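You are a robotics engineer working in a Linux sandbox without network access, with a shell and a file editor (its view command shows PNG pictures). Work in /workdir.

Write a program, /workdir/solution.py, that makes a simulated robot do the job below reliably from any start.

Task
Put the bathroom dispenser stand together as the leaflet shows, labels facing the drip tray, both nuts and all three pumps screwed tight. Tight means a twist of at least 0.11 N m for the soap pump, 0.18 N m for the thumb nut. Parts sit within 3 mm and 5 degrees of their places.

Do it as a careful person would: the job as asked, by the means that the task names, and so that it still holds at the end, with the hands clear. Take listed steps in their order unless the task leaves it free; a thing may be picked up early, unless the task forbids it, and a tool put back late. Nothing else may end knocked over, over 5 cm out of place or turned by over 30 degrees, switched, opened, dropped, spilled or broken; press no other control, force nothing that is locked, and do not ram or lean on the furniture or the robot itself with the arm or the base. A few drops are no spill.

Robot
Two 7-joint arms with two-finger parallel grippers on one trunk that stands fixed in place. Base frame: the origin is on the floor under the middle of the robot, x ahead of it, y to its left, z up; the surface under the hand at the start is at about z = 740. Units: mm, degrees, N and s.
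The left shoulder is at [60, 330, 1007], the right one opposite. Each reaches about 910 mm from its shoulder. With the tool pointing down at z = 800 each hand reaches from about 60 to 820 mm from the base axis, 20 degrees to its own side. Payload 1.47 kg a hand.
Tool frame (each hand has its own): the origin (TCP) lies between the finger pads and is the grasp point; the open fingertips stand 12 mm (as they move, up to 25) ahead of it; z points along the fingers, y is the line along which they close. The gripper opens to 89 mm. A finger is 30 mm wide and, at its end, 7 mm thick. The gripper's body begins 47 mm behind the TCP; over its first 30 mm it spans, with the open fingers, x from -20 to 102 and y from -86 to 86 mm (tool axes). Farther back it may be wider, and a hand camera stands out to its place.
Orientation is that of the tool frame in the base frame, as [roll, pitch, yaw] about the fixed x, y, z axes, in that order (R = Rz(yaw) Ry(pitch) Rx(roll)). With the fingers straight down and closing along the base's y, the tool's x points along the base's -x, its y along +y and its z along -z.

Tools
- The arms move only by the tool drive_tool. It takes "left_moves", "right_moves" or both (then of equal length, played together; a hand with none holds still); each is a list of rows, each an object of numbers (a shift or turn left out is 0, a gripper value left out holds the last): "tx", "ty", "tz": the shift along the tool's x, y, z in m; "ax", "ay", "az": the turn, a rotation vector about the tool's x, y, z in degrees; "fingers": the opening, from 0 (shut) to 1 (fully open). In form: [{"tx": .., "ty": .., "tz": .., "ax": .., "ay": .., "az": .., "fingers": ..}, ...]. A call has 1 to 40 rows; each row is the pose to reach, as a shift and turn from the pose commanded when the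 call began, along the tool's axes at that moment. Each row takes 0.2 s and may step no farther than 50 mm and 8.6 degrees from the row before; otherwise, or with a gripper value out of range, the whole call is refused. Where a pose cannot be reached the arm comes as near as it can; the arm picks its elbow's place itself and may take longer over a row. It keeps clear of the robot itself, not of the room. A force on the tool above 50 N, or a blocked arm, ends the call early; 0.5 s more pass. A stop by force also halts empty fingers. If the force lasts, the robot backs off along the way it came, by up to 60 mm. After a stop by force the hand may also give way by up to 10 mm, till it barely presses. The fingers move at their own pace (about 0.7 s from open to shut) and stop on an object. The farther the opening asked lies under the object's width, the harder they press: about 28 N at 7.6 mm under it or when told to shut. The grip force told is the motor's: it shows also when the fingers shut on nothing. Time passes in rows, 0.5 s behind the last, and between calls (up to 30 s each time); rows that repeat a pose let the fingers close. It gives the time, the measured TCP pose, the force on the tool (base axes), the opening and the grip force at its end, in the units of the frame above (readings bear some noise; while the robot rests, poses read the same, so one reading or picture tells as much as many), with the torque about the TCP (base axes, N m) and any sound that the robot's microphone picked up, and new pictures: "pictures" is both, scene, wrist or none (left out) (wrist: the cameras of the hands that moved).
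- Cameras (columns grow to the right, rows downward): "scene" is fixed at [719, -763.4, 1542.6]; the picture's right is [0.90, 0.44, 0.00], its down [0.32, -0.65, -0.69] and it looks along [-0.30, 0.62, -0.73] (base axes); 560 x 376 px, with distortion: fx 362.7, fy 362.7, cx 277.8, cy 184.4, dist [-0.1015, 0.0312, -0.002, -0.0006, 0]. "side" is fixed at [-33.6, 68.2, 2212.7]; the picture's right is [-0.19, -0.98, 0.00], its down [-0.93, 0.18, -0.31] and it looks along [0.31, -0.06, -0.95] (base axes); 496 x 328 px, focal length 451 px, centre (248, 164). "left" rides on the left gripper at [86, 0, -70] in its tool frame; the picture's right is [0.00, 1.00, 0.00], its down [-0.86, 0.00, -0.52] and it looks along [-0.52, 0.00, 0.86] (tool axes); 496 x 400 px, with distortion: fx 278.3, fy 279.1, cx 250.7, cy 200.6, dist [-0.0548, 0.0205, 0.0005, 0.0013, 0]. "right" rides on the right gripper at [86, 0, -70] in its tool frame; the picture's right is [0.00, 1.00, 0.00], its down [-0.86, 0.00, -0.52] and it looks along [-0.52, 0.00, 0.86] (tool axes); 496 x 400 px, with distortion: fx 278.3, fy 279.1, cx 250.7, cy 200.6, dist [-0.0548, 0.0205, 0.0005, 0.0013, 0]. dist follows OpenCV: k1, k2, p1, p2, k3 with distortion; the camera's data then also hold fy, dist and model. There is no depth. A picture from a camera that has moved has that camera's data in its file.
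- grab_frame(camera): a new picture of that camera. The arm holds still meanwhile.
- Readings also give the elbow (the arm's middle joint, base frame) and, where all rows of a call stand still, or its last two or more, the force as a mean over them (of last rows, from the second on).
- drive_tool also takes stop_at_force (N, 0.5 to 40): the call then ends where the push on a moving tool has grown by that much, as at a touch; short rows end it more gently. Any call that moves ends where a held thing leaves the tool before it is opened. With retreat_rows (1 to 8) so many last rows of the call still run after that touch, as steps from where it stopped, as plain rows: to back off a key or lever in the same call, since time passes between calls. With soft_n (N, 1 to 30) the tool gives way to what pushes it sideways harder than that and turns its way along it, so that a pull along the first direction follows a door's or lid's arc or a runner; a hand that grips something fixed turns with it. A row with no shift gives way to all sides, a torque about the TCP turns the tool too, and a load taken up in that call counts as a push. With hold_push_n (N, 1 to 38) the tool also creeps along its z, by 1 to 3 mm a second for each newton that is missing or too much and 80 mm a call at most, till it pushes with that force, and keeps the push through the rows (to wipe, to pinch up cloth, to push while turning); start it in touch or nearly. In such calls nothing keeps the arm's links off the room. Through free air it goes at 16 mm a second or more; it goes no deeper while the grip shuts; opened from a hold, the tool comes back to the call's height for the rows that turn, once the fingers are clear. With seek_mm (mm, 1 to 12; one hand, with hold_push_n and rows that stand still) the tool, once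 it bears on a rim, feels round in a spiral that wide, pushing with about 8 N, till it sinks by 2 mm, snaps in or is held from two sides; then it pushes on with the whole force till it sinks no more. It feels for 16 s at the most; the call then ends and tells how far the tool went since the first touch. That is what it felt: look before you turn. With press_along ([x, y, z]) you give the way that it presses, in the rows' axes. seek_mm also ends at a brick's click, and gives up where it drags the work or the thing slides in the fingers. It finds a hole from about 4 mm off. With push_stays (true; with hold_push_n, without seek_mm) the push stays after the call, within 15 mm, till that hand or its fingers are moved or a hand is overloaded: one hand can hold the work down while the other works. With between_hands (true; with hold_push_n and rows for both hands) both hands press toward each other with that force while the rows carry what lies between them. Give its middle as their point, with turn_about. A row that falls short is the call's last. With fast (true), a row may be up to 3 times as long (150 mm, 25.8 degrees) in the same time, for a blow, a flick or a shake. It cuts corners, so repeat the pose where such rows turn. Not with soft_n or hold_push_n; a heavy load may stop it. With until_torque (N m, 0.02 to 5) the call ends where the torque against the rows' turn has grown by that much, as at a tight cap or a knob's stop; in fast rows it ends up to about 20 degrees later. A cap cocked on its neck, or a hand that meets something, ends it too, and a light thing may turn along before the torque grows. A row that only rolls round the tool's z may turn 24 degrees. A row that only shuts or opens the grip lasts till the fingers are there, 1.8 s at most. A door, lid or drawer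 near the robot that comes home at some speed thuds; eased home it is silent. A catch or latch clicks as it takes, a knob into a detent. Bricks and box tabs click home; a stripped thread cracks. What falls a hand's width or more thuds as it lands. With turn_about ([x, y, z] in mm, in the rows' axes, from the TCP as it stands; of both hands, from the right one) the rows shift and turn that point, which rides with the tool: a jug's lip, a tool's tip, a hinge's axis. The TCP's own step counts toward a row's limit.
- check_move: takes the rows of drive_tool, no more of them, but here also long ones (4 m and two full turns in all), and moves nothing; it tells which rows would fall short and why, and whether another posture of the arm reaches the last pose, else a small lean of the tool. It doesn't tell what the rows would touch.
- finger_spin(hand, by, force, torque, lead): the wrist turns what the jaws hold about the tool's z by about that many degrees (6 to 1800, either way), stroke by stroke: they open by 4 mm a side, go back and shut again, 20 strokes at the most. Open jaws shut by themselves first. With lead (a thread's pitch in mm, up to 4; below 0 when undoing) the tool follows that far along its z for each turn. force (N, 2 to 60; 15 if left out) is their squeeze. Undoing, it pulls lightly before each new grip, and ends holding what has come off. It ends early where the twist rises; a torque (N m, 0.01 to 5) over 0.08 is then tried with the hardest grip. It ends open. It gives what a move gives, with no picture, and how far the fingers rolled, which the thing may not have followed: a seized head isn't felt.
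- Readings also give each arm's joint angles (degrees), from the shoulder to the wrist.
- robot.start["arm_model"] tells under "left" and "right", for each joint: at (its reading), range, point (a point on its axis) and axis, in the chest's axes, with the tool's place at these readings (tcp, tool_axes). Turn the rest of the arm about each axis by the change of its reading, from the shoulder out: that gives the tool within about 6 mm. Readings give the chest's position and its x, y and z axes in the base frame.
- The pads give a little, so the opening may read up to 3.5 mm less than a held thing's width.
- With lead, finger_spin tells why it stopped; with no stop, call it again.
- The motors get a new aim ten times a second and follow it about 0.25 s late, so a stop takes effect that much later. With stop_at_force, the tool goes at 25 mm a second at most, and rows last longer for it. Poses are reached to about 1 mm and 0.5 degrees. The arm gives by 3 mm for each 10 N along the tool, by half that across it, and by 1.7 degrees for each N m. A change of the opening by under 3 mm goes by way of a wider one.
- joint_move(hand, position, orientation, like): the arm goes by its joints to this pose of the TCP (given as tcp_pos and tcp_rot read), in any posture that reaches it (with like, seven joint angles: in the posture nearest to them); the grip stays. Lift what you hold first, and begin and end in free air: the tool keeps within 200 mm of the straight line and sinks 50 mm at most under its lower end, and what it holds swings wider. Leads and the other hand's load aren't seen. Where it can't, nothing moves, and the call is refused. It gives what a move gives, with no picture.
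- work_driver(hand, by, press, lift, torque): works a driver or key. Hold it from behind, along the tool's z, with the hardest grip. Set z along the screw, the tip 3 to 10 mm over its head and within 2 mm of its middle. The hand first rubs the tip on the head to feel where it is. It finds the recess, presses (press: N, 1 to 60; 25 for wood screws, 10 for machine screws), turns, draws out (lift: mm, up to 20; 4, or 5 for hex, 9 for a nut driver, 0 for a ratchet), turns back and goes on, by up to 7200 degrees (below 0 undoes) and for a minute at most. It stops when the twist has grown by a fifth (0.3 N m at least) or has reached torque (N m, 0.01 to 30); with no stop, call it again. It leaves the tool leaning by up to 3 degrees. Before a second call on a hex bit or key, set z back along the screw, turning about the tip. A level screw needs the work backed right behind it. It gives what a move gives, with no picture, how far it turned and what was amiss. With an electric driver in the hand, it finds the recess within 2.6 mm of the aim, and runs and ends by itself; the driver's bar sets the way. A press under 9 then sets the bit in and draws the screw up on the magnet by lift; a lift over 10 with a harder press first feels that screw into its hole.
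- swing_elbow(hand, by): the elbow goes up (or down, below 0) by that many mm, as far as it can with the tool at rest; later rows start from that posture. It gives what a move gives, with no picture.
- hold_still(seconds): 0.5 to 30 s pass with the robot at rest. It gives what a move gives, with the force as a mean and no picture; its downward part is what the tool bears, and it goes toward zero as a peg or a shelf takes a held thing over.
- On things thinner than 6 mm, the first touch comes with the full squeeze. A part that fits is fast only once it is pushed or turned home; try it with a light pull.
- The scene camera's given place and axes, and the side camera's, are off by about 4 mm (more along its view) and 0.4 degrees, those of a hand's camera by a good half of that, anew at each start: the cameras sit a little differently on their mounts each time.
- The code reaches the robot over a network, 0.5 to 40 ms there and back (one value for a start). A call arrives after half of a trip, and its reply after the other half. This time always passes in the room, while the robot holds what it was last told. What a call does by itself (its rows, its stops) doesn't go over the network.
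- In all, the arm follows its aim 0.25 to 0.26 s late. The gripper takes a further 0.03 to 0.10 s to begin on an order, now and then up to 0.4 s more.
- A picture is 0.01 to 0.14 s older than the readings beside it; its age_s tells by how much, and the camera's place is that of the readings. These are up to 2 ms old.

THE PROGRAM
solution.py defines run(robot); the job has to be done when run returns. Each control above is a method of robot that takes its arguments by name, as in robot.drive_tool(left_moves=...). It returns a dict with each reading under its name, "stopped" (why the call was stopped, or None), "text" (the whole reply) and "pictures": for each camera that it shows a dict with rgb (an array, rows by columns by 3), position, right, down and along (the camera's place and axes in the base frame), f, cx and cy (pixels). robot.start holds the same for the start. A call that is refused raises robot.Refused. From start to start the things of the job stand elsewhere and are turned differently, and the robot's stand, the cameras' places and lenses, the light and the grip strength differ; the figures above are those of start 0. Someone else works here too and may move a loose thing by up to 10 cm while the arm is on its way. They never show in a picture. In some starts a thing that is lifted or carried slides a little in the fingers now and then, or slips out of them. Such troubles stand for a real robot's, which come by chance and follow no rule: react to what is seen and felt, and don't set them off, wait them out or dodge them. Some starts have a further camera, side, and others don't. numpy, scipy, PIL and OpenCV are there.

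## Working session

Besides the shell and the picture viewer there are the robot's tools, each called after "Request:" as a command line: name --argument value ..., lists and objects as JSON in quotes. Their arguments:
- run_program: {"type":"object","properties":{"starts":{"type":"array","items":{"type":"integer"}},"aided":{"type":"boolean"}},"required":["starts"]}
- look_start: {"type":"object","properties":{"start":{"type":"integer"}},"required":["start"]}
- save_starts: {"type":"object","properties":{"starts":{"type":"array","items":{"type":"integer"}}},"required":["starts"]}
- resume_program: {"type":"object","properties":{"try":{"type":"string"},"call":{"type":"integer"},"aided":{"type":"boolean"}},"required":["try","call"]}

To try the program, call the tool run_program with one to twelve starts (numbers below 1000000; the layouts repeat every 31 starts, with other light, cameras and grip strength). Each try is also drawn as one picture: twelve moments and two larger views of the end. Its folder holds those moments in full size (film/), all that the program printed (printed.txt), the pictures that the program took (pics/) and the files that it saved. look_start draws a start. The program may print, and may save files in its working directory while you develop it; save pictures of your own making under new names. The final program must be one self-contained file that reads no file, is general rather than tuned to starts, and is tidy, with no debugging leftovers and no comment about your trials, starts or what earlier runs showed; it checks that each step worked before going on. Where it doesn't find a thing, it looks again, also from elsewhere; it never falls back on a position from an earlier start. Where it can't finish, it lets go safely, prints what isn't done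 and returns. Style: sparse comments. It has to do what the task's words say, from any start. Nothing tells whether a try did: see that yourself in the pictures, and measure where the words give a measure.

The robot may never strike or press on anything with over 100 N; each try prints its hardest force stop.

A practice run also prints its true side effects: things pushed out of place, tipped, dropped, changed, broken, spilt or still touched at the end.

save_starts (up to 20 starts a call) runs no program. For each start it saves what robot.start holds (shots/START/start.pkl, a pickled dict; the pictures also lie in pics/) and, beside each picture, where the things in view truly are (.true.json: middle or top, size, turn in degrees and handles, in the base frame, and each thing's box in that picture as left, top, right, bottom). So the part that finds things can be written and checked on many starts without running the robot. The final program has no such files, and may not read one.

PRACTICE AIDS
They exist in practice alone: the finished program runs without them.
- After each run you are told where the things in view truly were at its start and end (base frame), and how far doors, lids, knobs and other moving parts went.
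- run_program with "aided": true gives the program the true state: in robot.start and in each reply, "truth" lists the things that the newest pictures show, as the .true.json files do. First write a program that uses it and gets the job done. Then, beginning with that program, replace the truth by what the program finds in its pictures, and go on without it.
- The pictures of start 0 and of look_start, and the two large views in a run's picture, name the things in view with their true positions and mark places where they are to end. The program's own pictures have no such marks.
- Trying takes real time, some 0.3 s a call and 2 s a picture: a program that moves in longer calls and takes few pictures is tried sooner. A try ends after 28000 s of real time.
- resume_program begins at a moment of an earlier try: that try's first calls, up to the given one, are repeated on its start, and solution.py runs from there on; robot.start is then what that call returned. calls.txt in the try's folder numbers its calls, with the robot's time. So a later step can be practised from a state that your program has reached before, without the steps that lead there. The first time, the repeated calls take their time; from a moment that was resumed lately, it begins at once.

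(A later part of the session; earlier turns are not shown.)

```bash
cd /workdir; cat src/p4_arm.py src/p5_room.py
```

```text
# ---------------------------------------------------------------- arms

def about(axis, point, angles):
    """Poses that turn about a line, one for each angle."""
    poses = np.tile(np.eye(4), (len(angles), 1, 1))
    poses[:, :3, :3] = Rotation.from_rotvec(np.outer(angles, axis), degrees=True).as_matrix()
    poses[:, :3, 3] = point - poses[:, :3, :3] @ point
    return poses


def signed_angle(a, b, axis):
    return np.degrees(np.arctan2(np.sum(np.cross(a, b) * axis, -1), np.sum(a * b, -1)))


class Chain:
    """An arm's kinematics. Its postures keep the elbow up, in the plane of shoulder and wrist."""

    def __init__(self, model, chest):
        self.limits = np.array(model["range"], float)
        self.axes, self.points = unit(model["axis"]) @ chest[:3, :3].T, apply(chest, model["point"])
        self.tool = chest @ frame(aimed(model["tool_axes"][2], model["tool_axes"][0]), model["tcp"])
        links = self.links(-np.array([model["at"]]))[0]
        self.axes = np.einsum("kij,kj->ki", links[:, :3, :3], self.axes)
        self.points = np.einsum("kij,kj->ki", links[:, :3, :3], self.points) + links[:, :3, 3]
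        self.tool, self.shoulder = links[6] @ self.tool, self.points[1]

    def links(self, joints):
        steps = [about(*joint) for joint in zip(self.axes, self.points, np.transpose(joints))]
        return np.stack(list(itertools.accumulate(steps, np.matmul)), 1)

    def forward(self, joints):
        return self.links(joints)[:, 6] @ self.tool

    def reaching(self, wrist):
        """Azimuth, upper arm's rise and forearm's rise that bring the wrist here, and the reach left over."""
        upper, fore = (d[0] + 1j * d[2] for d in (self.points[3] - self.shoulder, self.points[5] - self.points[3]))
        d = wrist - self.shoulder
        span = norm(d[..., :2]) + 1j * d[..., 2]
        cosine = (abs(upper) ** 2 + abs(span) ** 2 - abs(fore) ** 2) / (2 * abs(upper) * abs(span))
        elbow = abs(upper) * np.exp(1j * (np.angle(span) + np.arccos(np.clip(cosine, -1, 1))))
        spare = abs(upper) + abs(fore) - abs(span)
        return np.arctan2(d[..., 1], d[..., 0]), np.angle(elbow / upper), np.angle((span - elbow) / fore), spare

    def solve(self, poses, near=None, spare=6):
        """Joint angles for each pose; NaN where it is out of reach."""
        def wrist(moves):
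            point = moves[..., :3, :3] @ self.points[5] + moves[..., :3, 3]
            azimuth, upper, fore, left = self.reaching(point)
            rise = fore + np.arctan2(self.axes[4, 2], self.axes[4, 0])
            forearm = np.stack([np.cos(rise) * np.cos(azimuth), np.cos(rise) * np.sin(azimuth), np.sin(rise)], -1)
            return azimuth, upper, fore, left, forearm, moves[..., :3, :3] @ self.axes[5]

        moves = np.reshape(poses, (-1, 4, 4)) @ inverse(self.tool)
        rolls = np.linspace(*self.limits[6] + [4, -4], 58)
        *_, forearm, hinge = wrist(moves[:, None] @ about(self.axes[6], self.points[6], -rolls))
        skew = np.sum(forearm * hinge, -1)
        rows, cols = np.nonzero(skew[:, :-1] * skew[:, 1:] < 0)
        result = np.full((len(moves), 7), np.nan)
        if not len(rows):
            return result
        roll = rolls[cols] + (rolls[1] - rolls[0]) * skew[rows, cols] / (skew[rows, cols] - skew[rows, cols + 1])
        azimuth, upper, fore, left, forearm, hinge = wrist(moves[rows] @ about(self.axes[6], self.points[6], -roll))
        level = np.c_[-np.sin(azimuth), np.cos(azimuth), 0 * azimuth] * self.axes[5, 1]
        ahead = moves[rows, :3, :3] @ self.axes[6]
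        joints = np.c_[np.degrees(azimuth) * self.axes[0, 2], -np.degrees(upper) * self.axes[1, 1], 0 * roll,
                       np.degrees(upper - fore) * self.axes[3, 1], signed_angle(level, hinge, forearm),
                       signed_angle(forearm * (self.axes[4] @ self.axes[6]), ahead, hinge), roll]
        joints[:, 3] = (joints[:, 3] + 90) % 360 - 90
        good = (left > spare) & np.all((joints > self.limits[:, 0] + 4) & (joints < self.limits[:, 1] - 4), 1)
        if near is None:
            cost = np.abs(joints[:, 4])
        else:
            cost = np.abs(joints - np.broadcast_to(near, result.shape)[rows]).max(1)
        order = np.argsort(-cost[good])
        result[rows[good][order]] = joints[good][order]
        return result


class Arm:
    """One arm's readings and moves. Its aim is the pose last commanded."""

    def __init__(self, robot, state, side):
        self.robot, self.state, self.side = robot, state, side
        self.outward = 1 if side == "left" else -1
        chest = frame(np.transpose(state["chest axes"]), state["chest position"])
        self.chain = Chain(state["arm_model"][side], chest)
        self.mount, self.aim, self.asked = np.zeros(6), self.pose, self.opening

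    def reading(self, name):
        return np.array(self.state[f"{self.side}_{name}"], float)

    @property
    def pose(self):
        return frame(Rotation.from_euler("xyz", self.reading("tcp_rot"), degrees=True).as_matrix(),
                     self.reading("tcp_pos"))

    @property
    def joints(self):
        return self.reading("joint angles")

    @property
    def opening(self):
        return float(self.reading("grip_width"))

    @property
    def wound(self):
        """The last joint's angle, counted clockwise as seen from behind the hand."""
        return self.joints[6] * np.sign(self.chain.axes[6] @ self.chain.tool[:3, 2])

    def call(self, name, **arguments):
        try:
            reply = getattr(self.robot, name)(**arguments)
        except self.robot.Refused as refusal:
            raise Trouble(f"the {self.side} arm refused {name}: {refusal}") from refusal
        self.state.update(reply)
        return reply

    def look(self, table_from):
        picture = self.call("grab_frame", camera=self.side)["pictures"][self.side]
        return View(picture, self.mount, self.pose, self.opening, table_from)

    def drive(self, twists, **options):
        """Sends rows of shift and turn from the aim; gives the reason if it was stopped."""
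        rows = [dict(zip(("tx", "ty", "tz", "ax", "ay", "az"), (twist / np.repeat([1000, 1], 3)).tolist()),
                     fingers=float(np.clip(self.asked / OPEN, 0, 1))) for twist in np.array(twists, float)]
        stopped = self.call("drive_tool", **{f"{self.side}_moves": rows}, **options)["stopped"]
        self.aim = self.aim @ shift(*twists[-1][:3]) @ turn(*twists[-1][3:])
        if "hold_push_n" in options or stopped:
            self.aim = self.pose
        elif norm((self.aim - self.pose)[:3, 3]) > 7 + norm(self.reading("ft_force")):
            self.aim, stopped = self.pose, "the hand fell short"
        return stopped

    def follow(self, poses, **options):
        for first in range(0, len(poses), 40):
            steps = [inverse(self.aim) @ pose for pose in poses[first:first + 40]]
            stopped = self.drive([np.r_[step[:3, 3], rotation_between(np.eye(4), step)] for step in steps], **options)
            if stopped:
                return stopped
        return None

    def line(self, goal, step=25, **options):
        far, angle = norm(goal[:3, 3] - self.aim[:3, 3]), norm(rotation_between(self.aim, goal))
        count = int(max(far / step, angle / min(8, step))) + 1
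        return self.follow([blend(self.aim, goal, (i + 1) / count) for i in range(count)], **options)

    def slide(self, way, **options):
        return self.line(shift(*way) @ self.aim, **options)

    def line_up(self, goal, within=0.5, angle=0.4, **options):
        """Corrects what the readings show to be left of the way to the goal."""
        for attempt in range(6):
            offset, askew = (goal - self.pose)[:3, 3], rotation_between(self.pose, goal)
            askew *= norm(askew) > angle and attempt < 3
            if norm(offset * [1, 1, 0.5]) < within and not askew.any():
                break
            stopped = self.line(nudged(self.aim, np.r_[offset, askew]), **options)
            if stopped or norm(self.reading("ft_force")[:2]) > 4:
                return stopped
        return None

    def travel(self, path):
        """Drives the tool along the poses that these postures give."""
        poses = self.chain.forward(path)
        turns = Rotation.from_matrix(poses[1:, :3, :3] @ np.swapaxes(poses[:-1, :3, :3], 1, 2)).magnitude()
        rows = np.max([norm(np.diff(poses[:, :3, 3], axis=0)) / 44, np.degrees(turns) / 7.8,
                       np.abs(np.diff(path, axis=0)).max(1) / 11], 0)
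        done = np.r_[0, np.cumsum(rows + 1e-6)]
        parts = np.linspace(0, 1, int(1.2 * done[-1]) + 3)[1:]
        marks = done[-1] * (0.7 * parts + 0.15 * (1 - np.cos(np.pi * parts)))
        return self.follow(self.chain.forward(np.transpose([np.interp(marks, done, angles) for angles in path.T])))

    def roll(self, angle, step=23.5, **options):
        count = int(abs(angle) / step) + 1
        return self.drive([(0, 0, 0, 0, 0, angle * (i + 1) / count) for i in range(count)], **options)

    def grip(self, opening):
        self.asked = opening
        self.drive([np.zeros(6)])
        return self.opening

    def jump(self, joints):
        goal = self.chain.forward(joints[None])[0]
        angles = Rotation.from_matrix(goal[:3, :3]).as_euler("xyz", degrees=True)
        stopped = self.call("joint_move", hand=self.side, position=goal[:3, 3].tolist(),
                            orientation=angles.tolist(), like=joints.tolist())["stopped"]
        self.aim = self.pose if stopped else goal
        return stopped


# ---------------------------------------------------------------- room to move
# Hands and arms are clouds of balls: rows of x, y, z and radius.

DOWN = frame(np.diag([-1.0, 1.0, -1.0]))
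TRUNK_FRONT, AMPLE = 150.0, 30.0


def box_balls(box, margin):
    radius = min(box.half.min(), 14)
    centres = box.mid + lattice(*[np.linspace(-s, s, int(np.ceil(1.6 * s / radius)) + 1) for s in box.half - radius])
    return np.c_[centres, np.full(len(centres), radius + margin)]


@functools.cache
def hand_balls(opening):
    tip, y = finger_reach(opening), opening / 2
    finger = np.vstack([box_balls(Box(15, (y, y + 6.5), (tip - 45, tip)), 0),
                        box_balls(Box(9, (y, y + 13), (tip - 45, tip - 12)), 0),
                        box_balls(Box(17, (y, y + 19), (tip - 52, tip - 38)), 2),
                        box_balls(Box(17, (20, 54 + 0.38 * opening), (-75, -40)), 3)])
    body = [Box((-25, 33), 52, (-150, -45)), Box((-56, -33), 18, (-115, -80)),
            Box((77, 112), 13, (-96, -64)), Box((37, 95), 13, (-128, -88))]
    wrist = [(0, 0, -back, 46) for back in (135, 165, 195, 225, 255)]
    return np.vstack([finger, finger * [1, -1, 1, 1], *(box_balls(box, 5) for box in body), wrist])


def placed(poses, points):
    return points[:, :3] @ np.swapaxes(poses[..., :3, :3], -1, -2) + poses[..., None, :3, 3]


def shifted(pose, shifts):
    poses = np.tile(pose, (len(shifts), 1, 1))
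    poses[:, :3, 3] += shifts
    return poses


def gaps(centres, radii, things, table=TABLE, most=AMPLE):
    """How far each ball is from the things, the table and the trunk."""
    radii = np.broadcast_to(radii, centres.shape[:-1]).ravel()
    flat = centres.reshape(-1, 3)
    result = np.minimum(np.minimum(flat[:, 2] - table, flat[:, 0] - TRUNK_FRONT) - radii, most)
    for thing in things:
        corners = apply(thing.pose, thing.bounds.corners)
        near = np.flatnonzero(flat[:, 2] - radii < corners[:, 2].max() + most)
        for k in (0, 1):
            near = near[np.abs(flat[near, k] - corners[:, k].mean()) - radii[near] < np.ptp(corners[:, k]) / 2 + most]
        if len(near):
            found = thing.distance(flat[near], radii[near] + most) - radii[near]
            result[near] = np.minimum(result[near], found)
    return result.reshape(centres.shape[:-1])


def hand_gap(poses, opening, things, **limits):
    balls = hand_balls(round(opening))
    return gaps(placed(poses, balls), balls[:, 3], things, **limits).min(-1)


def arm_gap(arm, joints, things):
    links, chain = arm.chain.links(joints), arm.chain
    elbow, wrist = (placed(links[:, k], chain.points[k:k + 1]) for k in (3, 5))
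    parts = np.linspace(0, 1, 8)[:, None]
    centres = elbow + parts * (wrist - elbow)
    return gaps(centres + [0, 0, 0], 58, things).min(-1)


def strain(joints):
    """How awkward postures are; infinite where they are of no use."""
    bend, twist, pitch, roll = joints[..., 3], np.abs(joints[..., 4]), joints[..., 5], np.abs(joints[..., 6])
    cost = (ramp(bend, 65, 40) + 2 * ramp(twist, 50, 125) + ramp(pitch, 100, 128) + 1.5 * ramp(pitch, 25, 5)
            + ramp(roll, 130, 168))
    return np.where((twist < 125) & (pitch > -50) & (pitch < 128) & (roll < 168), cost, np.inf)


def way_length(a, b):
    return np.abs(a - b).max(-1) / 100


def slide(arm, joints, pose, way, opening, things, least):
    """The posture at the end of a straight shift of the hand; None where reach or room is lacking."""
    count = int(norm(way) / 9) + 1
    poses = shifted(pose, np.linspace(0, 1, count + 1)[1:, None] * way)
    path = arm.chain.solve(poses, joints)
    if not np.isfinite(strain(path)).all() or np.abs(np.diff(np.vstack([joints, path]), axis=0)).max() > 9:
        return None
    if hand_gap(poses, opening, things).min() < least or arm_gap(arm, path, things).min() < 0:
        return None
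    return path[-1]


def route(arm, start, end, opening, things, load=None):
    """Postures that lead from one to the other, as low as there is room; load is points in the tool frame."""
    def raised(joints, height):
        tcp = arm.chain.forward(joints[None])[0, :3, 3]
        rise = np.degrees(max(height - tcp[2], 0) / max(norm((tcp - arm.chain.shoulder)[:2]), 300))
        return joints + rise * np.array([0, -1, 0, 0, 0, np.cos(np.radians(joints[4])) * (joints[5] + rise < 135), 0])

    for height in (0, 840, 890, 940, 990, 1050, 1120, 1200):
        corners = [start, raised(start, height), raised(end, height), end]
        legs = [np.linspace(a, b, int(np.abs(a - b).max() * pace) + 1, endpoint=False)
                for a, b, pace in zip(corners, corners[1:], (1, 0.5, 1))]
        path = ndimage.uniform_filter1d(np.vstack([[start] * 3, *legs, [end] * 4]), 5, axis=0, mode="nearest")
        poses = arm.chain.forward(path)
        done = np.r_[0, np.cumsum(norm(np.diff(poses[:, :3, 3], axis=0)) + np.abs(np.diff(path, axis=0)).max(1))]
        clouds = [hand_gap(poses, opening, things), arm_gap(arm, path, things)]
        if load is not None:
            clouds.append(gaps(placed(poses, load), 0, things).min(-1))
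        if all(np.all(gap > np.minimum(np.minimum(gap[0] + 0.1 * done, gap[-1] + 0.1 * (done[-1] - done)), 22) - 2)
               for gap in clouds):
            return path
    return None


def camera_poses(point, distance, ways):
    """Tool poses that look at the point from these directions, with the point above the fingers in the picture."""
    return np.array([frame(aimed(-way, side * np.cross(UP, way)), point + distance * way) @ turn(x=-12)
                     for way in ways for side in (1, -1)]) @ inverse(CAMERA)


def directions(*rises):
    return np.vstack([circle(12) * np.cos(rise) + UP * np.sin(rise) for rise in np.radians(rises)])


# ---------------------------------------------------------------- plans for moving a thing

APPROACH_GAP, RELEASE_GAP = 14, 8


class Target:
    """Poses at which a thing may be set down, on a base or else on the table.

    Gates are the heights at which the hand lines up on the way down; slack is how high the thing may be let go.
    """

    def __init__(self, poses, base=None, gates=(6,), slack=5, costs=0, from_above=False):
        self.local, self.base, self.gates, self.slack = np.array(poses), base, gates, slack
        self.costs, self.from_above, self.hover = costs + np.zeros(len(poses)), from_above, gates[0] + 20

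    @property
    def poses(self):
        return self.base.pose @ self.local if self.base else self.local


Grasp = collections.namedtuple("Grasp", "pose width cost")
Pick = collections.namedtuple("Pick", "arm grasp approach joints lift")
Place = collections.namedtuple("Place", "target index joints retreat")


@functools.cache
def grasps_of(kind):
    """The tool poses, in a thing's frame, that its holds allow."""
    thing, result = kind(pose=np.eye(4)), []
    for point, way, width, depths, cost in kind.holds:
        for rank, depth in enumerate(depths):
            poses = np.array([frame(aimed(-UP, side * np.cross(UP, way)), point) @ turn(y=lean)
                              @ shift(z=depth - finger_reach(width)) for side in (1, -1) for lean in range(0, 360, 15)])
            centres = [(placed(poses, balls), balls[:, 3])
                       for balls in (hand_balls(round(width + gap)) for gap in (3, APPROACH_GAP))]
            free = np.min([(thing.distance(c, 60) - radii).min(1) for c, radii in centres], 0) > 0.5
            result += [Grasp(pose, width, cost + 0.6 * rank) for pose in poses[free]]
    return result


def exits(thing, things):
    """The shifts that draw a thing clear of its neighbours."""
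    ways = [45 * UP] + [110 * way + rise * UP for rise in (30, 8) for way in circle(16)]
    skin = apply(thing.pose, thing.skin(6))
    now = gaps(skin, 0, things, table=0)
    parts = np.linspace(0, 1, 13)[1:, None, None]
    free = (way for way in ways if np.all(gaps(skin + parts * way, 0, things, table=0) > np.minimum(now, 0) - 2.5))
    first = next(free, None)
    return [] if first is None else [first] if first is ways[0] else [first, *free]


def plan_pick(arm, thing, grasp, things, lifts):
    pose, opening = thing.pose @ grasp.pose, grasp.width + APPROACH_GAP
    joints = arm.chain.solve(pose)
    if not np.isfinite(strain(joints[0])) or arm_gap(arm, joints, things)[0] < 0:
        return None
    if min(hand_gap(pose, width, things) for width in (opening, grasp.width)) < 0.8:
        return None
    lift = next((way for way in lifts if slide(arm, joints[0], pose, way, grasp.width, things, 0.5) is not None), None)
    for approach in (-75 * pose[:3, 2], 75 * UP, 75 * unit(UP - pose[:3, 2])) if lift is not None else ():
        standoff = slide(arm, joints[0], pose, approach, opening, things + [thing], 0.8)
        if standoff is not None:
            return Pick(arm, grasp, approach, standoff, lift)
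    return None


def plan_place(arm, thing, grasp, target, index, things):
    set_down = copy.copy(thing)
    set_down.pose = target.poses[index]
    pose, opening = shift(z=target.slack / 2) @ set_down.pose @ grasp.pose, grasp.width + RELEASE_GAP
    joints = arm.chain.solve(pose)
    if not np.isfinite(strain(joints[0])) or arm_gap(arm, joints, things)[0] < 0:
        return None
    hover = slide(arm, joints[0], pose, target.hover * UP, grasp.width, things, -1.5)
    for retreat in (-60 * pose[:3, 2], 60 * UP, 60 * unit(UP - pose[:3, 2])) if hover is not None else ():
        if slide(arm, joints[0], pose, retreat, opening, things + [set_down], -1.5) is not None:
            return Place(target, index, hover, retreat)
    return None


def pose_cost(poses, joints):
    """Favours an easy posture, a hand that points down and a camera that is not under it."""
    lean, camera = np.degrees(np.arccos(np.clip(-poses[..., 2, 2], -1, 1))), poses[..., 2, 0]
    return np.where(lean < 100, strain(joints) + lean / 40 + 2 * ramp(camera, -0.4, -0.9), np.inf)


def pick_options(arms, thing, things):
    """Rows of arm, grasp, posture and cost for the likeliest ways to take a thing."""
    options, grasps = [], grasps_of(type(thing))
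    for width in {grasp.width for grasp in grasps}:
        chosen = [grasp for grasp in grasps if grasp.width == width]
        poses = thing.pose @ np.array([grasp.pose for grasp in chosen])
        kept = np.flatnonzero(poses[:, 2, 2] < 0.15)
        kept = kept[hand_gap(poses[kept], width, []) > 0.8]
        room = np.minimum(*(hand_gap(poses[kept], width + gap, things, most=8) for gap in (0, APPROACH_GAP)))
        kept, room = kept[room > 0.8], room[room > 0.8]
        for arm in arms if len(kept) else ():
            joints = arm.chain.solve(poses[kept])
            costs = pose_cost(poses[kept], joints) + way_length(joints, arm.joints) + 3 * ramp(room, 4, 0.8)
            options += [(arm, chosen[i], posture, cost + chosen[i].cost)
                        for i, posture, cost in zip(kept, joints, costs) if np.isfinite(cost)]
    return sorted(options, key=lambda option: option[3])[:4000 // max(1, len(arms))]


def pairings(options, target, things):
    """Pairs of an option's and a target pose's number, the likeliest first."""
    options, rows = options[:max(40, 9000 // len(target.local))], []
    for number, (arm, grasp, joints, cost) in enumerate(options):
        if not target.from_above or grasp.pose[2, 2] < -0.99:
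            poses = shift(z=target.slack / 2) @ target.poses @ grasp.pose
            if poses[0, 2, 2] < 0.18 or target.base is None:
                ends = arm.chain.solve(poses)
                costs = cost + target.costs + pose_cost(poses, ends) + way_length(ends, joints)
                rows += [(costs[i], number, i, poses[i], grasp.width) for i in np.flatnonzero(np.isfinite(costs))]
    rows.sort(key=lambda row: row[0])
    for first in range(0, min(len(rows), 1500), 100):
        batch = [(cost, number, i, hand_gap(pose, width + RELEASE_GAP, things, most=8))
                 for cost, number, i, pose, width in rows[first:first + 100]]
        batch.sort(key=lambda row: row[0] + 3 * ramp(row[3], 5, -1.5))
        yield from (row[1:3] for row in batch if row[3] > -1.5)


def plan_move(arms, thing, target, things, accept=lambda pose: True, lifts=None):
    """A pick and a place that bring the thing to the target, or None."""
    lifts = lifts or exits(thing, things)
    options = pick_options(arms, thing, things) if lifts else []
    pick_for = functools.cache(lambda number: plan_pick(options[number][0], thing, options[number][1], things, lifts))
    accepted = functools.cache(lambda index: accept(target.poses[index]))
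    for number, index in pairings(options, target, things):
        pick = pick_for(number)
        place = pick and plan_place(pick.arm, thing, pick.grasp, target, index, things)
        if place and accepted(index):
            return pick, place
    return None


def free_spots(thing, things, area, liked, count=60):
    """A target of resting poses on the open table; liked gives a cost for each place."""
    spots = lattice(*(np.arange(low, high, 30) for low, high in area), (TABLE,))
    skin, poses, costs = thing.skin(30), [], []
    for rest, yaw in itertools.product(thing.set_downs, range(0, 360, 30)):
        turned = shifted(turn(z=yaw) @ rest, spots)
        room = gaps(placed(turned, skin), 0, things, table=0, most=60).min(1)
        cost = np.where(room > 15, 3 * ramp(room, 60, 15) + liked(spots), np.inf)
        best = np.argsort(cost)[:3 * count // (12 * len(thing.set_downs)):3]
        poses += [turned[i] for i in best if np.isfinite(cost[i])]
        costs += [cost[i] for i in best if np.isfinite(cost[i])]
    if not poses:
        raise Trouble(f"there is no room on the table for the {thing.name}")
    return Target(poses, costs=np.array(costs))


# ---------------------------------------------------------------- plans for sliding the stand

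UPRIGHT_REACH, FRICTION_RADIUS = 688.0, 120.0


def spare_reach(arms, poses):
    """The reach left to an upright hand at the farthest place where something is screwed on."""
    places = placed(poses, lattice(SOCKETS + POSTS, (ROW,), (0,)))[..., :2]
    return UPRIGHT_REACH - np.min([norm(places - arm.chain.shoulder[:2]) for arm in arms], 0).max(-1)


def dragged(pose, hook, pulls, steps=8):
    """The stand's poses along the way, for each straight pull at this point of it."""
    poses = [np.tile(pose, (len(pulls), 1, 1))]
    for _ in range(steps):
        lever = poses[-1][:, :3, :3] @ hook
        angles = np.cross(lever, pulls / steps)[:, 2] / (FRICTION_RADIUS ** 2 + hook @ hook)
        moved = about(UP, np.zeros(3), np.degrees(angles)) @ poses[-1]
        moved[:, :3, 3] = poses[-1][:, :3, 3] + lever + pulls / steps - moved[:, :3, :3] @ hook
        poses.append(moved)
    return np.stack(poses, 1)


def plan_drag(arms, stand, things, area):
    """Arm, hooked tool pose, pull, the stand's poses on the way and the loose things that are in it."""
    pulls = lattice(np.arange(-260, 41, 20), np.arange(-280, 281, 20), (0,))
    rim, options = Box(142, 55, (6, 6.1)).skin(20)[::2], []
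    for socket in SOCKETS:
        hook = np.array([socket, ROW, 0])
        poses = dragged(stand.pose, hook, pulls)
        ends = placed(poses[:, -1], rim)
        spare = spare_reach(arms, poses[:, -1])
        for i in np.flatnonzero((spare > 0) & (ends[..., 0].min(1) > area[0][0] - 45)):
            swept = placed(poses[i], rim)
            close = [t for t in things if gaps(swept[1:], 0, [t], table=0).min()
                     < min(25 if isinstance(t, Bottle) else 12, gaps(swept[0], 0, [t], table=0).min() - 1)]
            if all(t.loose for t in close):
                cost = norm(pulls[i]) / 100 + 1.5 * len(close) + 2 * ramp(spare[i], 30, 0)
                options.append((cost, socket, pulls[i], poses[i], close))
    for _, socket, pull, poses, close in sorted(options, key=lambda option: option[0])[:150]:
        rest = [t for t in things if t not in close]
        for arm, yaw in itertools.product(arms, (0, 180, 90, -90)):
            tool = stand.pose @ shift(socket, ROW, PLATE + 2 + finger_reach(0)) @ turn(z=yaw) @ DOWN
            joints = arm.chain.solve(tool)[0]
            posts = [solid.distance(placed(inverse(stand.pose) @ tool, hand_balls(0))) - hand_balls(0)[:, 3]
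                     for solid in stand.solids[5:]]
            if strain(joints) < 2 and np.min(posts) > 8 and all(
                    slide(arm, joints, tool, way, 0, rest, 4) is not None for way in (pull + 22 * unit(pull), 70 * UP)):
                return arm, tool, pull, poses, close
    return None
```

```bash
cd /workdir; cat src/p6_cell.py src/p7_job.py
```

```text
# ---------------------------------------------------------------- moving about and finding things

SURVEY = ((440, 130), (700, 130), (700, 430), (440, 440))
WHOLE_TABLE = ((230, 1000), (-720, 720))


def around(point, reach):
    return [(value - reach, value + reach) for value in point[:2]]


class Cell:
    """The arms, and what is known of the things. A thing without a pose has not been found."""

    def __init__(self, robot):
        state = dict(robot.start)
        self.arms = [Arm(robot, state, side) for side in ("right", "left")]
        self.busy, self.held = None, None
        self.stand, self.tray, self.bar, self.holder = Stand(), Tray(), Bar(), Holder()
        self.bottles = [Bottle("shampoo", "green"), Bottle("conditioner", "cream"), Bottle("body wash", "brown")]
        self.nuts, self.pumps = [Nut() for _ in POSTS], [Pump() for _ in SOCKETS]
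        self.parts = [self.bar, self.tray, *self.bottles, *self.pumps, *self.nuts]
        self.leaflet, self.rest = Leaflet(), Rest()
        self.things = [self.leaflet, self.holder, self.rest, self.stand, *self.parts]
        self.area = np.array([(440.0, 800.0), (-450.0, 450.0)])

    def known(self, *but):
        return [thing for thing in self.things if thing.pose is not None and thing not in but]

    def parking(self, arm):
        return arm.chain.solve(upright(300, 560 * arm.outward, 180 + 40 * arm.outward, 1150) @ DOWN)[0]

    def park(self):
        if self.busy:
            self.go(self.busy, self.parking(self.busy), 0)
            self.busy = None

    def go(self, arm, joints, opening=None, load=None):
        """Brings one arm to a posture, with the other out of its way."""
        if self.busy is not arm:
            self.park()
            self.busy = arm
        path = route(arm, arm.joints, joints, max(arm.opening, opening or 0), self.known(self.held), load)
        if path is None:
            raise Trouble(f"the {arm.side} arm has no free way")
        if opening is not None:
            arm.asked = opening
        stopped = arm.travel(path)
        if stopped:
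            raise Trouble(f"the {arm.side} arm was stopped on its way")

    def look(self):
        return self.busy.look(self.area[0, 0])

    def look_at(self, point, distance, ways=directions(75, 55), arms=None, but=None):
        """A view of the point from the handiest of these directions."""
        options, things = [], self.known()
        poses = np.vstack([camera_poses(point, distance * part, ways) for part in (1, 1.25)])
        eyes = placed(poses, CAMERA[None, :3, 3])[:, 0]
        marks = point + 15 * np.r_[circle(6), [UP]]
        hidden = [np.any([marks[:, 2] < 0] + [t.hides(eye, marks) for t in things if t is not but], 0) for eye in eyes]
        costs = 6 * np.mean(hidden, 1) + norm(eyes - point) / distance * 3 + 99 * (hand_gap(poses, 0, things) < 22)
        for arm in arms or self.arms:
            joints = arm.chain.solve(poses)
            total = costs + strain(joints) + 2 * way_length(joints, arm.joints) + 2 * (arm is not self.busy)
            options += [(cost, arm, posture) for cost, posture in zip(total, joints) if cost < 99]
        for _, arm, joints in sorted(options, key=lambda option: option[0])[:12]:
            if route(arm, arm.joints, joints, arm.opening, things) is not None:
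                self.go(arm, joints, 0)
                return self.look()
        return None

    def look_round(self, point, distance, count, rises, **choices):
        """Views of the point from several sides, as far as they can be had."""
        views, ways = [], directions(*rises)
        while len(views) < count and len(ways):
            view = self.look_at(point, distance, ways, **choices)
            if view is None:
                break
            views.append(view)
            ways = ways[unit(ways[:, :2]) @ unit((view.eye - point)[:2]) < 0.4]
        return views

    def survey(self):
        views, camera = [], frame(aimed(-UP, (0, -1, 0)))
        for arm in self.arms:
            for x, y in SURVEY:
                joints = arm.chain.solve(shift(x, y * arm.outward, TABLE + 425) @ camera @ inverse(CAMERA))[0]
                self.go(arm, joints, 0)
                views.append(self.look())
        return views

    def spot(self, thing, views, region, count=5):
        """Searches the views for a thing; True if it shows there."""
        before = thing.pose
        others = [t for t in self.known(thing) if not (t.fitted and thing is self.stand)]
        found = bool(views) and search(thing, views, others, region, count) > thing.sure
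        thing.pose, thing.views = (thing.pose, list(views)) if found else (None, [])
        thing.label_found = False
        if found and thing is self.stand and before is not None:
            self.carry_along(before)
        return found

    def carry_along(self, before):
        for part in self.known():
            if part.fitted:
                part.pose = self.stand.pose @ inverse(before) @ part.pose

    def hunt(self, thing, near=None, anywhere=True):
        """Looks for a thing: where it was last, over the whole table, then round whatever could hide it."""
        before = thing.pose
        if near is not None:
            spot = np.r_[np.clip(near[:2], *self.area.T), TABLE + 20]
            for distance, count in ((330, 1), (270, 3)):
                thing.pose = before
                if self.spot(thing, self.look_round(spot, distance, count, (75, 55)), around(spot, 220)):
                    return
        thing.pose = before
        if anywhere and self.spot(thing, self.survey(), WHOLE_TABLE):
            return
        for cover in [self.holder, self.stand, *self.pumps, self.tray, self.bar]:
            if cover.pose is not None and cover is not thing and not cover.fitted:
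                spot = np.r_[cover.middle[:2], TABLE + 30]
                views = self.look_round(spot, 260, 4, (60, 45), but=cover)
                for some in (views, *itertools.combinations(views, 2)):
                    if self.spot(thing, some, around(spot, 60 + norm(cover.bounds.half)), 8):
                        return
        raise Trouble(f"the {thing.name} is nowhere to be seen")

    def confirm(self, thing, view):
        """Refines a thing's pose with a new view; False if that doesn't show it there."""
        before, things = thing.pose, self.known()
        earlier = [v for v in thing.views if v.sees(thing.corners, ()).any()][-3:] if isinstance(thing, Pump) else []
        if thing is self.stand:
            fit(thing, [view], things, FLAT, (5, 2.5, 1.2, 0.8))
        else:
            settle(thing, earlier + [view], things)
        if edge_support(thing, [view], things) * np.sqrt(shade_support(thing, [view], things)) < 0.7 * thing.sure:
            thing.pose = before
            return False
        thing.views = thing.views[-8:] + [view]
        if isinstance(thing, Bottle) and norm(rotation_between(before, thing.pose)) > 25:
            thing.label_found = False
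        if thing is self.stand:
            self.carry_along(before)
        return True

    def check(self, thing, view):
        """Makes sure of a thing and its loose neighbours; False if it took further looking."""
        lost = [] if self.confirm(thing, view) else [thing]
        for other in self.known(thing):
            near = other.loose and not other.fitted and other.distance(thing.corners).min() < 70
            if near and view.sees(other.corners, self.known(other)).mean() > 0.7 and not self.confirm(other, view):
                lost.append(other)
        for other in lost:
            self.hunt(other, other.middle)
        return not lost

    def read_label(self, bottle):
        ways = directions(55, 40)
        for _ in range(5):
            faces = find_label(bottle, self.known())
            if bottle.label_found:
                return
            view = self.look_at(bottle.middle, 230, ways[np.max(ways @ faces.T, 1) > 0.45], but=bottle)
            if view is None:
                return
            ways = ways[ways @ unit(view.eye - bottle.middle) < 0.97]
            self.check(bottle, view)

    def get_bearings(self):
        """Finds the things, and the errors in the mounts of the hand cameras."""
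        for arm in self.arms:
            arm.jump(self.parking(arm))
        views = self.survey()
        self.spot(self.leaflet, views, ((600, 1000), WHOLE_TABLE[1]))
        for thing in (self.holder, self.bar, self.tray, self.stand, *self.bottles):
            self.spot(thing, views, WHOLE_TABLE)
        if self.bar.pose is not None and self.bar.pose[2, 3] > TABLE + 5:
            self.rest.pose = self.bar.pose @ shift(z=TABLE - self.bar.pose[2, 3])
        if self.stand.pose is None:
            self.hunt(self.stand)
        calibrate(self.known(self.leaflet, self.rest), views, self.known(), views[::len(SURVEY)])
        for thing in self.pumps + self.nuts:
            self.spot(thing, views, WHOLE_TABLE)
        self.area = np.transpose([f(np.vstack([t.corners for t in self.known(self.leaflet)])[:, :2], 0)
                                  for f in (np.min, np.max)]) + [15, -15]
        close = [view for arm in self.arms[::-1]
                 for view in self.look_round(self.stand.middle - 35 * UP, 240, 3, (70, 50), arms=[arm], but=self.stand)]
        flat = [t for t in self.known(self.leaflet, self.rest) if not isinstance(t, Pump)]
        calibrate(flat, views + close, self.known(), close, (4, 2, 1.2, 0.8, 0.8))
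        for thing in self.known():
            thing.views += close
        for thing in self.parts:
            if thing.pose is None:
                self.hunt(thing, anywhere=False)


# ---------------------------------------------------------------- the job

PUMP_RESTING, PUMP_HOME, NUT_RESTING, NUT_HOME = BOTTLE_TOP - 68.4, BOTTLE_TOP - 74.0, STUD_TOP - 2.5, POST_TOP + BAR_TOP
SCREWING_HEIGHT = TABLE + NUT_HOME + 29.2
TOUCH = {"stop_at_force": 6}

Thread = collections.namedtuple("Thread", "width opening lift needed aim")
NUT_THREAD, PUMP_THREAD = Thread(26.3, 38, 0, 0.18, 0.28), Thread(31.6, 46, 46, 0.11, 0.21)


class Job(Cell):
    def take(self, thing, pick):
        arm, goal, way = pick.arm, thing.pose @ pick.grasp.pose, unit(pick.approach)
        start = shift(*pick.approach) @ goal
        if norm((start - arm.aim)[:3, 3]) > 3 or norm(rotation_between(arm.aim, start)) > 2:
            arm.line(start)
        stopped = arm.line(shift(*5 * way) @ goal, **TOUCH) or arm.line_up(goal, 1, 1.5, **TOUCH)
        if stopped and norm((arm.pose - goal)[:3, 3]) > 5:
            arm.line(start)
            raise Trouble(f"the hand met something on its way to the {thing.name}")
        if abs(arm.grip(0) - pick.grasp.width) > 4.5:
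            arm.grip(pick.grasp.width + APPROACH_GAP)
            arm.line(start)
            raise Trouble(f"the fingers missed the {thing.name}")
        self.held, thing.views = thing, []
        if arm.slide(pick.lift, stop_at_force=14):
            raise Trouble(f"the {thing.name} did not come free")

    def in_hand(self, thing, grasp, view):
        """The grasp as the camera shows it."""
        tool, things = self.busy.pose, self.known()
        basis = freedom((6, 0.3, 5), (1, 6, 0.5), tool[:3, :3])
        for slips in ([(0, 0, 0)], itertools.product((-7, 0, 7), (0, 8), (-15, 0, 15))):
            variants = [tool @ shift(x, 0, z) @ turn(y=tilt) @ inverse(grasp.pose) for x, z, tilt in slips]
            support = best_fit(thing, variants, [view], things, basis, (6, 3, 1.5, 1))
            if support > 0.4:
                break
        if support < 0.2:
            raise Trouble(f"the {thing.name} doesn't show in the hand")
        return grasp._replace(pose=inverse(thing.pose) @ tool)

    def lower(self, grasp, place, feel):
        """Lowers the held thing onto its place; False if it stays too high."""
        arm, target = self.busy, place.target
        goal = target.poses[place.index] @ grasp.pose
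        for height in target.gates:
            gate = shift(z=height) @ goal
            if arm.line(gate, **TOUCH) or arm.line_up(gate, angle=0.3 if target.base else 2, **TOUCH):
                break
        else:
            arm.slide((0, 0, -3 - target.gates[-1]), step=3, **TOUCH)
        if feel and (arm.pose - goal)[2, 3] > target.slack:
            arm.drive([np.zeros(6)] * 2, hold_push_n=9, seek_mm=4, press_along=(-arm.pose[2, :3]).tolist())
        return (arm.pose - goal)[2, 3] < target.slack

    def put(self, thing, grasp, place):
        arm, target = self.busy, place.target
        self.go(arm, place.joints, load=apply(inverse(grasp.pose), thing.skin(10)))
        for attempt in range(4):
            thing.pose, view = arm.pose @ inverse(grasp.pose), self.look()
            grasp = self.in_hand(thing, grasp, view)
            if target.base and not self.confirm(self.stand, view):
                raise Trouble("the stand is not where it was")
            if target.base in self.bottles:
                fit(target.base, [view], self.known(), freedom((0.7, 0.7, 0), (0, 0, 0.5)), (2, 1))
            hover = shift(z=target.hover) @ target.poses[place.index] @ grasp.pose
            if norm((hover - arm.aim)[:3, 3]) > 4 or norm(rotation_between(arm.aim, hover)) > 2:
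                arm.line(hover, step=8)
            if self.lower(grasp, place, attempt > 0 and target.base is not None):
                break
            arm.line(hover)
        else:
            raise Trouble(f"the {thing.name} does not go home")
        if abs(arm.opening - grasp.width) > 5:
            raise Trouble(f"the {thing.name} has left the hand")
        arm.grip(grasp.width + RELEASE_GAP)
        self.held, thing.pose = None, target.poses[place.index]
        arm.slide(place.retreat)

    def carry(self, thing, plan):
        """Takes a thing after a fresh look at it, and sets it down; gives its target, or None if there is no plan."""
        seen_from = None
        for _ in range(6):
            move = plan()
            if move is None:
                return None
            pick, place = move
            self.go(pick.arm, pick.joints, pick.grasp.width + APPROACH_GAP)
            if seen_from is not None and norm((pick.arm.pose - seen_from)[:3, 3]) < 60:
                break
            planned, seen_from = thing.pose, pick.arm.pose
            if not self.check(thing, self.look()):
                seen_from = None
            elif norm(thing.middle - apply(planned, thing.bounds.mid)) < 12 and (
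                    norm(rotation_between(planned, thing.pose)) < 12):
                things = self.known(thing)
                pick = plan_pick(pick.arm, thing, pick.grasp, things, [pick.lift])
                if pick:
                    break
        else:
            raise Trouble(f"the {thing.name} does not stay where it is seen")
        self.take(thing, pick)
        self.put(thing, pick.grasp, place)
        if place.target.base is None:
            self.check(thing, self.look())
        return place.target

    def spots(self, thing, keep_clear=()):
        shoulders = [arm.chain.shoulder[:2] for arm in self.arms]

        def liked(spots):
            reaches = np.array([norm(spots[:, :2] - shoulder) for shoulder in shoulders])
            return (2 * ramp(np.abs(reaches.min(0) - 460), 80, 220) + ramp(reaches.max(0), 600, 800)
                    + norm((spots - thing.middle)[:, :2]) / 400)

        return free_spots(thing, self.known(thing) + list(keep_clear), self.area, liked)

    def plan_step(self, thing, target, things, keep_clear=(), lifts=None):
        """A move to the target, or else to a place on the table, if possible one that leads on to the target."""
        def leads_on(pose):
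            moved = copy.copy(thing)
            moved.pose = pose
            return next(tries) < 8 and plan_move(self.arms, moved, target, things) is not None

        if isinstance(thing, Bottle) and target and not thing.label_found:
            self.read_label(thing)
            target = target if thing.label_found else None
        move, tries = target and plan_move(self.arms, thing, target, things, lifts=lifts), itertools.count()
        if move is None:
            spots = self.spots(thing, keep_clear)
            move = target and plan_move(self.arms, thing, spots, things, leads_on, lifts)
            move = move or plan_move(self.arms, thing, spots, things, lifts=lifts)
        return move

    def bring(self, thing, target=None, keep_clear=(), waiting=()):
        """Brings a thing to the target, or just out of the way; what hinders that is set aside first."""
        lifts = None
        for _ in range(7):
            if thing.pose is None:
                self.hunt(thing)
            reached = self.carry(thing, lambda: self.plan_step(thing, target, self.known(thing), keep_clear, lifts))
            if reached is None:
                near = [t for t in self.known(thing, *waiting)
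                        if t.loose and not t.fitted and t.distance(thing.corners).min() < 60]
                near.sort(key=lambda t: (self.plan_step(thing, None, self.known(thing, t), keep_clear) is None,
                                         t.distance(apply(thing.pose, thing.skin(10))).min()))
                if near:
                    self.bring(near[0], None, keep_clear, (*waiting, thing))
                elif lifts is None:
                    lifts = [45 * UP]
                else:
                    break
            elif reached is target or target is None:
                return
        raise Trouble(f"the {thing.name} cannot be taken")

    def recover(self):
        """Gets the hand empty and clear after a step went wrong, and finds what it had held."""
        arm, thing = self.busy, self.held
        if thing and arm.opening > 2.5:
            grasp = Grasp(inverse(thing.pose) @ arm.pose, arm.opening, 0)
            spots, things = self.spots(thing), self.known(thing)
            places = (plan_place(arm, thing, grasp, spots, index, things)
                      for _, index in pairings([(arm, grasp, arm.joints, 0)], spots, things))
            with contextlib.suppress(Trouble, StopIteration):
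                self.put(thing, grasp, next(filter(None, places)))
            if self.held:
                arm.slide(-250 * UP, **TOUCH)
                arm.grip(arm.opening + APPROACH_GAP)
        self.held = None
        if arm and arm.pose[2, 3] < TABLE + 180:
            arm.slide(60 * UP, stop_at_force=10)
        if thing:
            thing.pose = None
            self.hunt(thing, arm.pose[:3, 3])

    def insist(self, step, *arguments):
        for attempts_left in range(4, -1, -1):
            try:
                return step(*arguments)
            except Trouble as trouble:
                print(trouble)
                self.recover()
                if not attempts_left:
                    raise

    def draw_stand_near(self):
        """Clears the stand, and slides it by a socket till an upright hand reaches every screw."""
        stand = self.stand
        for part in self.known(stand):
            if part.loose and not part.fitted and part.distance(apply(stand.pose, stand.skin(5))).min() < 6:
                self.bring(part)
        for _ in range(6):
            if spare_reach(self.arms, stand.pose) > -8:
                return
            plan = plan_drag(self.arms, stand, self.known(stand), self.area)
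            if plan is None:
                break
            arm, tool, pull, poses, hindrances = plan
            if hindrances:
                self.bring(hindrances[0], None, [Stand(pose) for pose in poses[::2]])
                continue
            self.go(arm, arm.chain.solve(shift(z=70) @ tool)[0], 0)
            before = stand.pose
            if not self.check(stand, self.look()):
                continue
            tool = stand.pose @ inverse(before) @ tool
            if arm.line(shift(z=26) @ tool, **TOUCH) or arm.line_up(shift(z=26) @ tool, 1.5, 2, **TOUCH):
                raise Trouble("the fingers did not get into the socket")
            arm.line(tool, **TOUCH)
            way = unit(pull)
            arm.slide(20 * way - 2 * UP, step=6)
            stopped = arm.slide(pull - 2 * UP, step=9)
            arm.slide(-17 * way + 4 * UP, step=6)
            arm.slide(70 * UP)
            stand.pose = poses[-1]
            self.hunt(stand, stand.middle)
            if stopped:
                raise Trouble("the stand did not slide")
        raise Trouble("the stand cannot be brought within reach")

    def sits(self, part, pose, loose_by=(3, 3, 0), turned_by=3):
        """Looks whether a part is at this pose, from elsewhere too if it doesn't seem so."""
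        for attempt in range(3):
            view = self.look_at(part.middle, 220, directions(55, 40)[attempt::3], but=part) if attempt else self.look()
            part.pose = pose
            if view is not None:
                basis = freedom(loose_by, (0, 0, turned_by))
                support = fit(part, [view], self.known(), basis, (4, 2, 1))
                off = inverse(pose) @ part.pose
                if support > 0.25 and norm(off[:3, 3]) < 2.8 and (abs(yaw_of(off)) < 5 or turned_by > 5):
                    return True
        part.pose = pose
        return False

    def install(self, part, target):
        self.bring(part, target)
        if not self.sits(part, part.pose):
            self.hunt(part, part.middle)
            raise Trouble(f"the {part.name} does not sit in its place")
        part.fitted = True

    def tighten(self, arm, thread):
        """Turns on in small steps; True once the twist shows the thread to be tight."""
        twists = []
        while len(twists) < 14 and arm.wound < 168:
            arm.drive([(0, 0, 0, 0, 0, 3.5)] * 3)
            twists.append(arm.reading("torque")[2])
            if len(twists) > 1 and np.mean(twists[-2:]) > thread.aim:
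                return True
        return len(twists) > 8 and np.mean(twists[-4:]) > thread.needed + 0.04

    def screw(self, part, thread):
        """Turns a part home from above, stroke by stroke. A spout is kept between the fingers."""
        centre = upright(*part.pose[:2, 3], 180, SCREWING_HEIGHT) @ DOWN
        top = shift(z=50) @ centre
        arm = min(self.arms, key=lambda a: strain(a.chain.solve(top, spare=2)[0]) + (a is not self.busy))
        middle = arm.chain.solve(top, spare=2)[0]
        sense = np.sign(arm.chain.axes[6] @ arm.chain.tool[:3, 2])
        centre = centre @ turn(z=-sense * middle[6])
        spout = signed_angle(centre[:3, 0], part.pose[:3, 1], -UP)
        for stroke in range(12):
            start = (spout + 160) % 180 - 160 if thread.lift else -160
            if stroke:
                arm.roll(start - arm.wound)
            else:
                self.go(arm, np.r_[middle[:6], sense * start], thread.opening)
            goal = centre @ turn(z=start)
            if (thread.lift or not stroke) and arm.line(shift(z=4) @ goal, **TOUCH) or arm.line_up(goal, 0.8, 1, **TOUCH):
                raise Trouble(f"the fingers did not get round the {part.name}")
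            if abs(arm.grip(0) - thread.width) > 4.5:
                arm.grip(thread.opening)
                raise Trouble(f"the fingers missed the {part.name}")
            before = arm.pose
            tight = arm.roll(160 - start, hold_push_n=4, until_torque=0.13) and self.tighten(arm, thread)
            turned = signed_angle(before[:3, 0], arm.pose[:3, 0], -UP)
            spout, part.pose = spout + turned, part.pose @ turn(z=-turned)
            arm.grip(thread.opening)
            if tight and thread.lift:
                # The bottle has turned along within its play, and is turned back to the middle of it.
                arm.grip(0)
                arm.roll(-3.5)
                arm.grip(thread.opening)
            if tight or thread.lift:
                arm.slide((thread.lift + 14 * bool(tight)) * UP if thread.lift else 60 * UP)
            if tight:
                return
        raise Trouble(f"the {part.name} does not get tight")

    def fasten(self, parts, target, home, thread):
        """Puts the handiest of these parts on its thread, unless one is there already, and screws it tight."""
        axis = target.poses[0, :3, 3]
        part = min((p for p in parts if not p.fitted), key=lambda p: np.inf if p.pose is None else norm(p.middle - axis))
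        if part.pose is None or norm((part.pose[:3, 3] - axis)[:2]) > 4 or part.pose[2, 3] < axis[2] - 15:
            self.bring(part, target)
            if not self.sits(part, part.pose, (1, 1, 3), 10):
                self.hunt(part, part.middle)
                raise Trouble(f"the {part.name} did not stay on its thread")
        self.screw(part, thread)
        if not self.sits(part, upright(*part.pose[:2, 3], yaw_of(part.pose), target.base.pose[2, 3] + home), (1, 1, 3), 15):
            raise Trouble(f"the {part.name} is not all the way down")
        part.fitted = True

    def steps(self):
        """What is to be done, in the leaflet's order."""
        stand, either_way = self.stand, [np.eye(4), turn(z=180)]
        any_way = np.array([turn(z=yaw) for yaw in range(0, 360, 15)])
        yield "finding the parts", self.get_bearings
        yield "bringing the stand within reach", self.draw_stand_near
        yield "drip tray", self.install, self.tray, Target(shift(0, TRAY_ROW, PLATE) @ either_way, stand, (16, 12, 8), 6)
        for bottle, x in zip(self.bottles, SOCKETS):
            yield bottle.name, self.install, bottle, Target([shift(x, ROW, PLATE)], stand, (24, 21, 18), 3)
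        yield "lock bar", self.install, self.bar, Target(shift(0, ROW, POST_TOP) @ either_way, stand, (24, 21, 18, 15), 4)
        for number, x in enumerate(POSTS, 1):
            target = Target(shift(x, ROW, NUT_RESTING) @ any_way[::2], stand, (6, 3.5), 2.5, from_above=True)
            yield f"thumb nut {number}", self.fasten, self.nuts, target, NUT_HOME, NUT_THREAD
        for bottle in self.bottles:
            target = Target(shift(z=PUMP_RESTING) @ any_way, bottle, (73, 10, 7), 3)
            yield f"pump of the {bottle.name}", self.fasten, self.pumps, target, PUMP_HOME, PUMP_THREAD


def run(robot):
    job = Job(robot)
    steps = list(job.steps())
    try:
        while steps:
            job.insist(*steps[0][1:])
            steps.pop(0)
    except Trouble:
        print("Not done:", ", ".join(step[0] for step in steps))
    with contextlib.suppress(Trouble):
        job.park()
```

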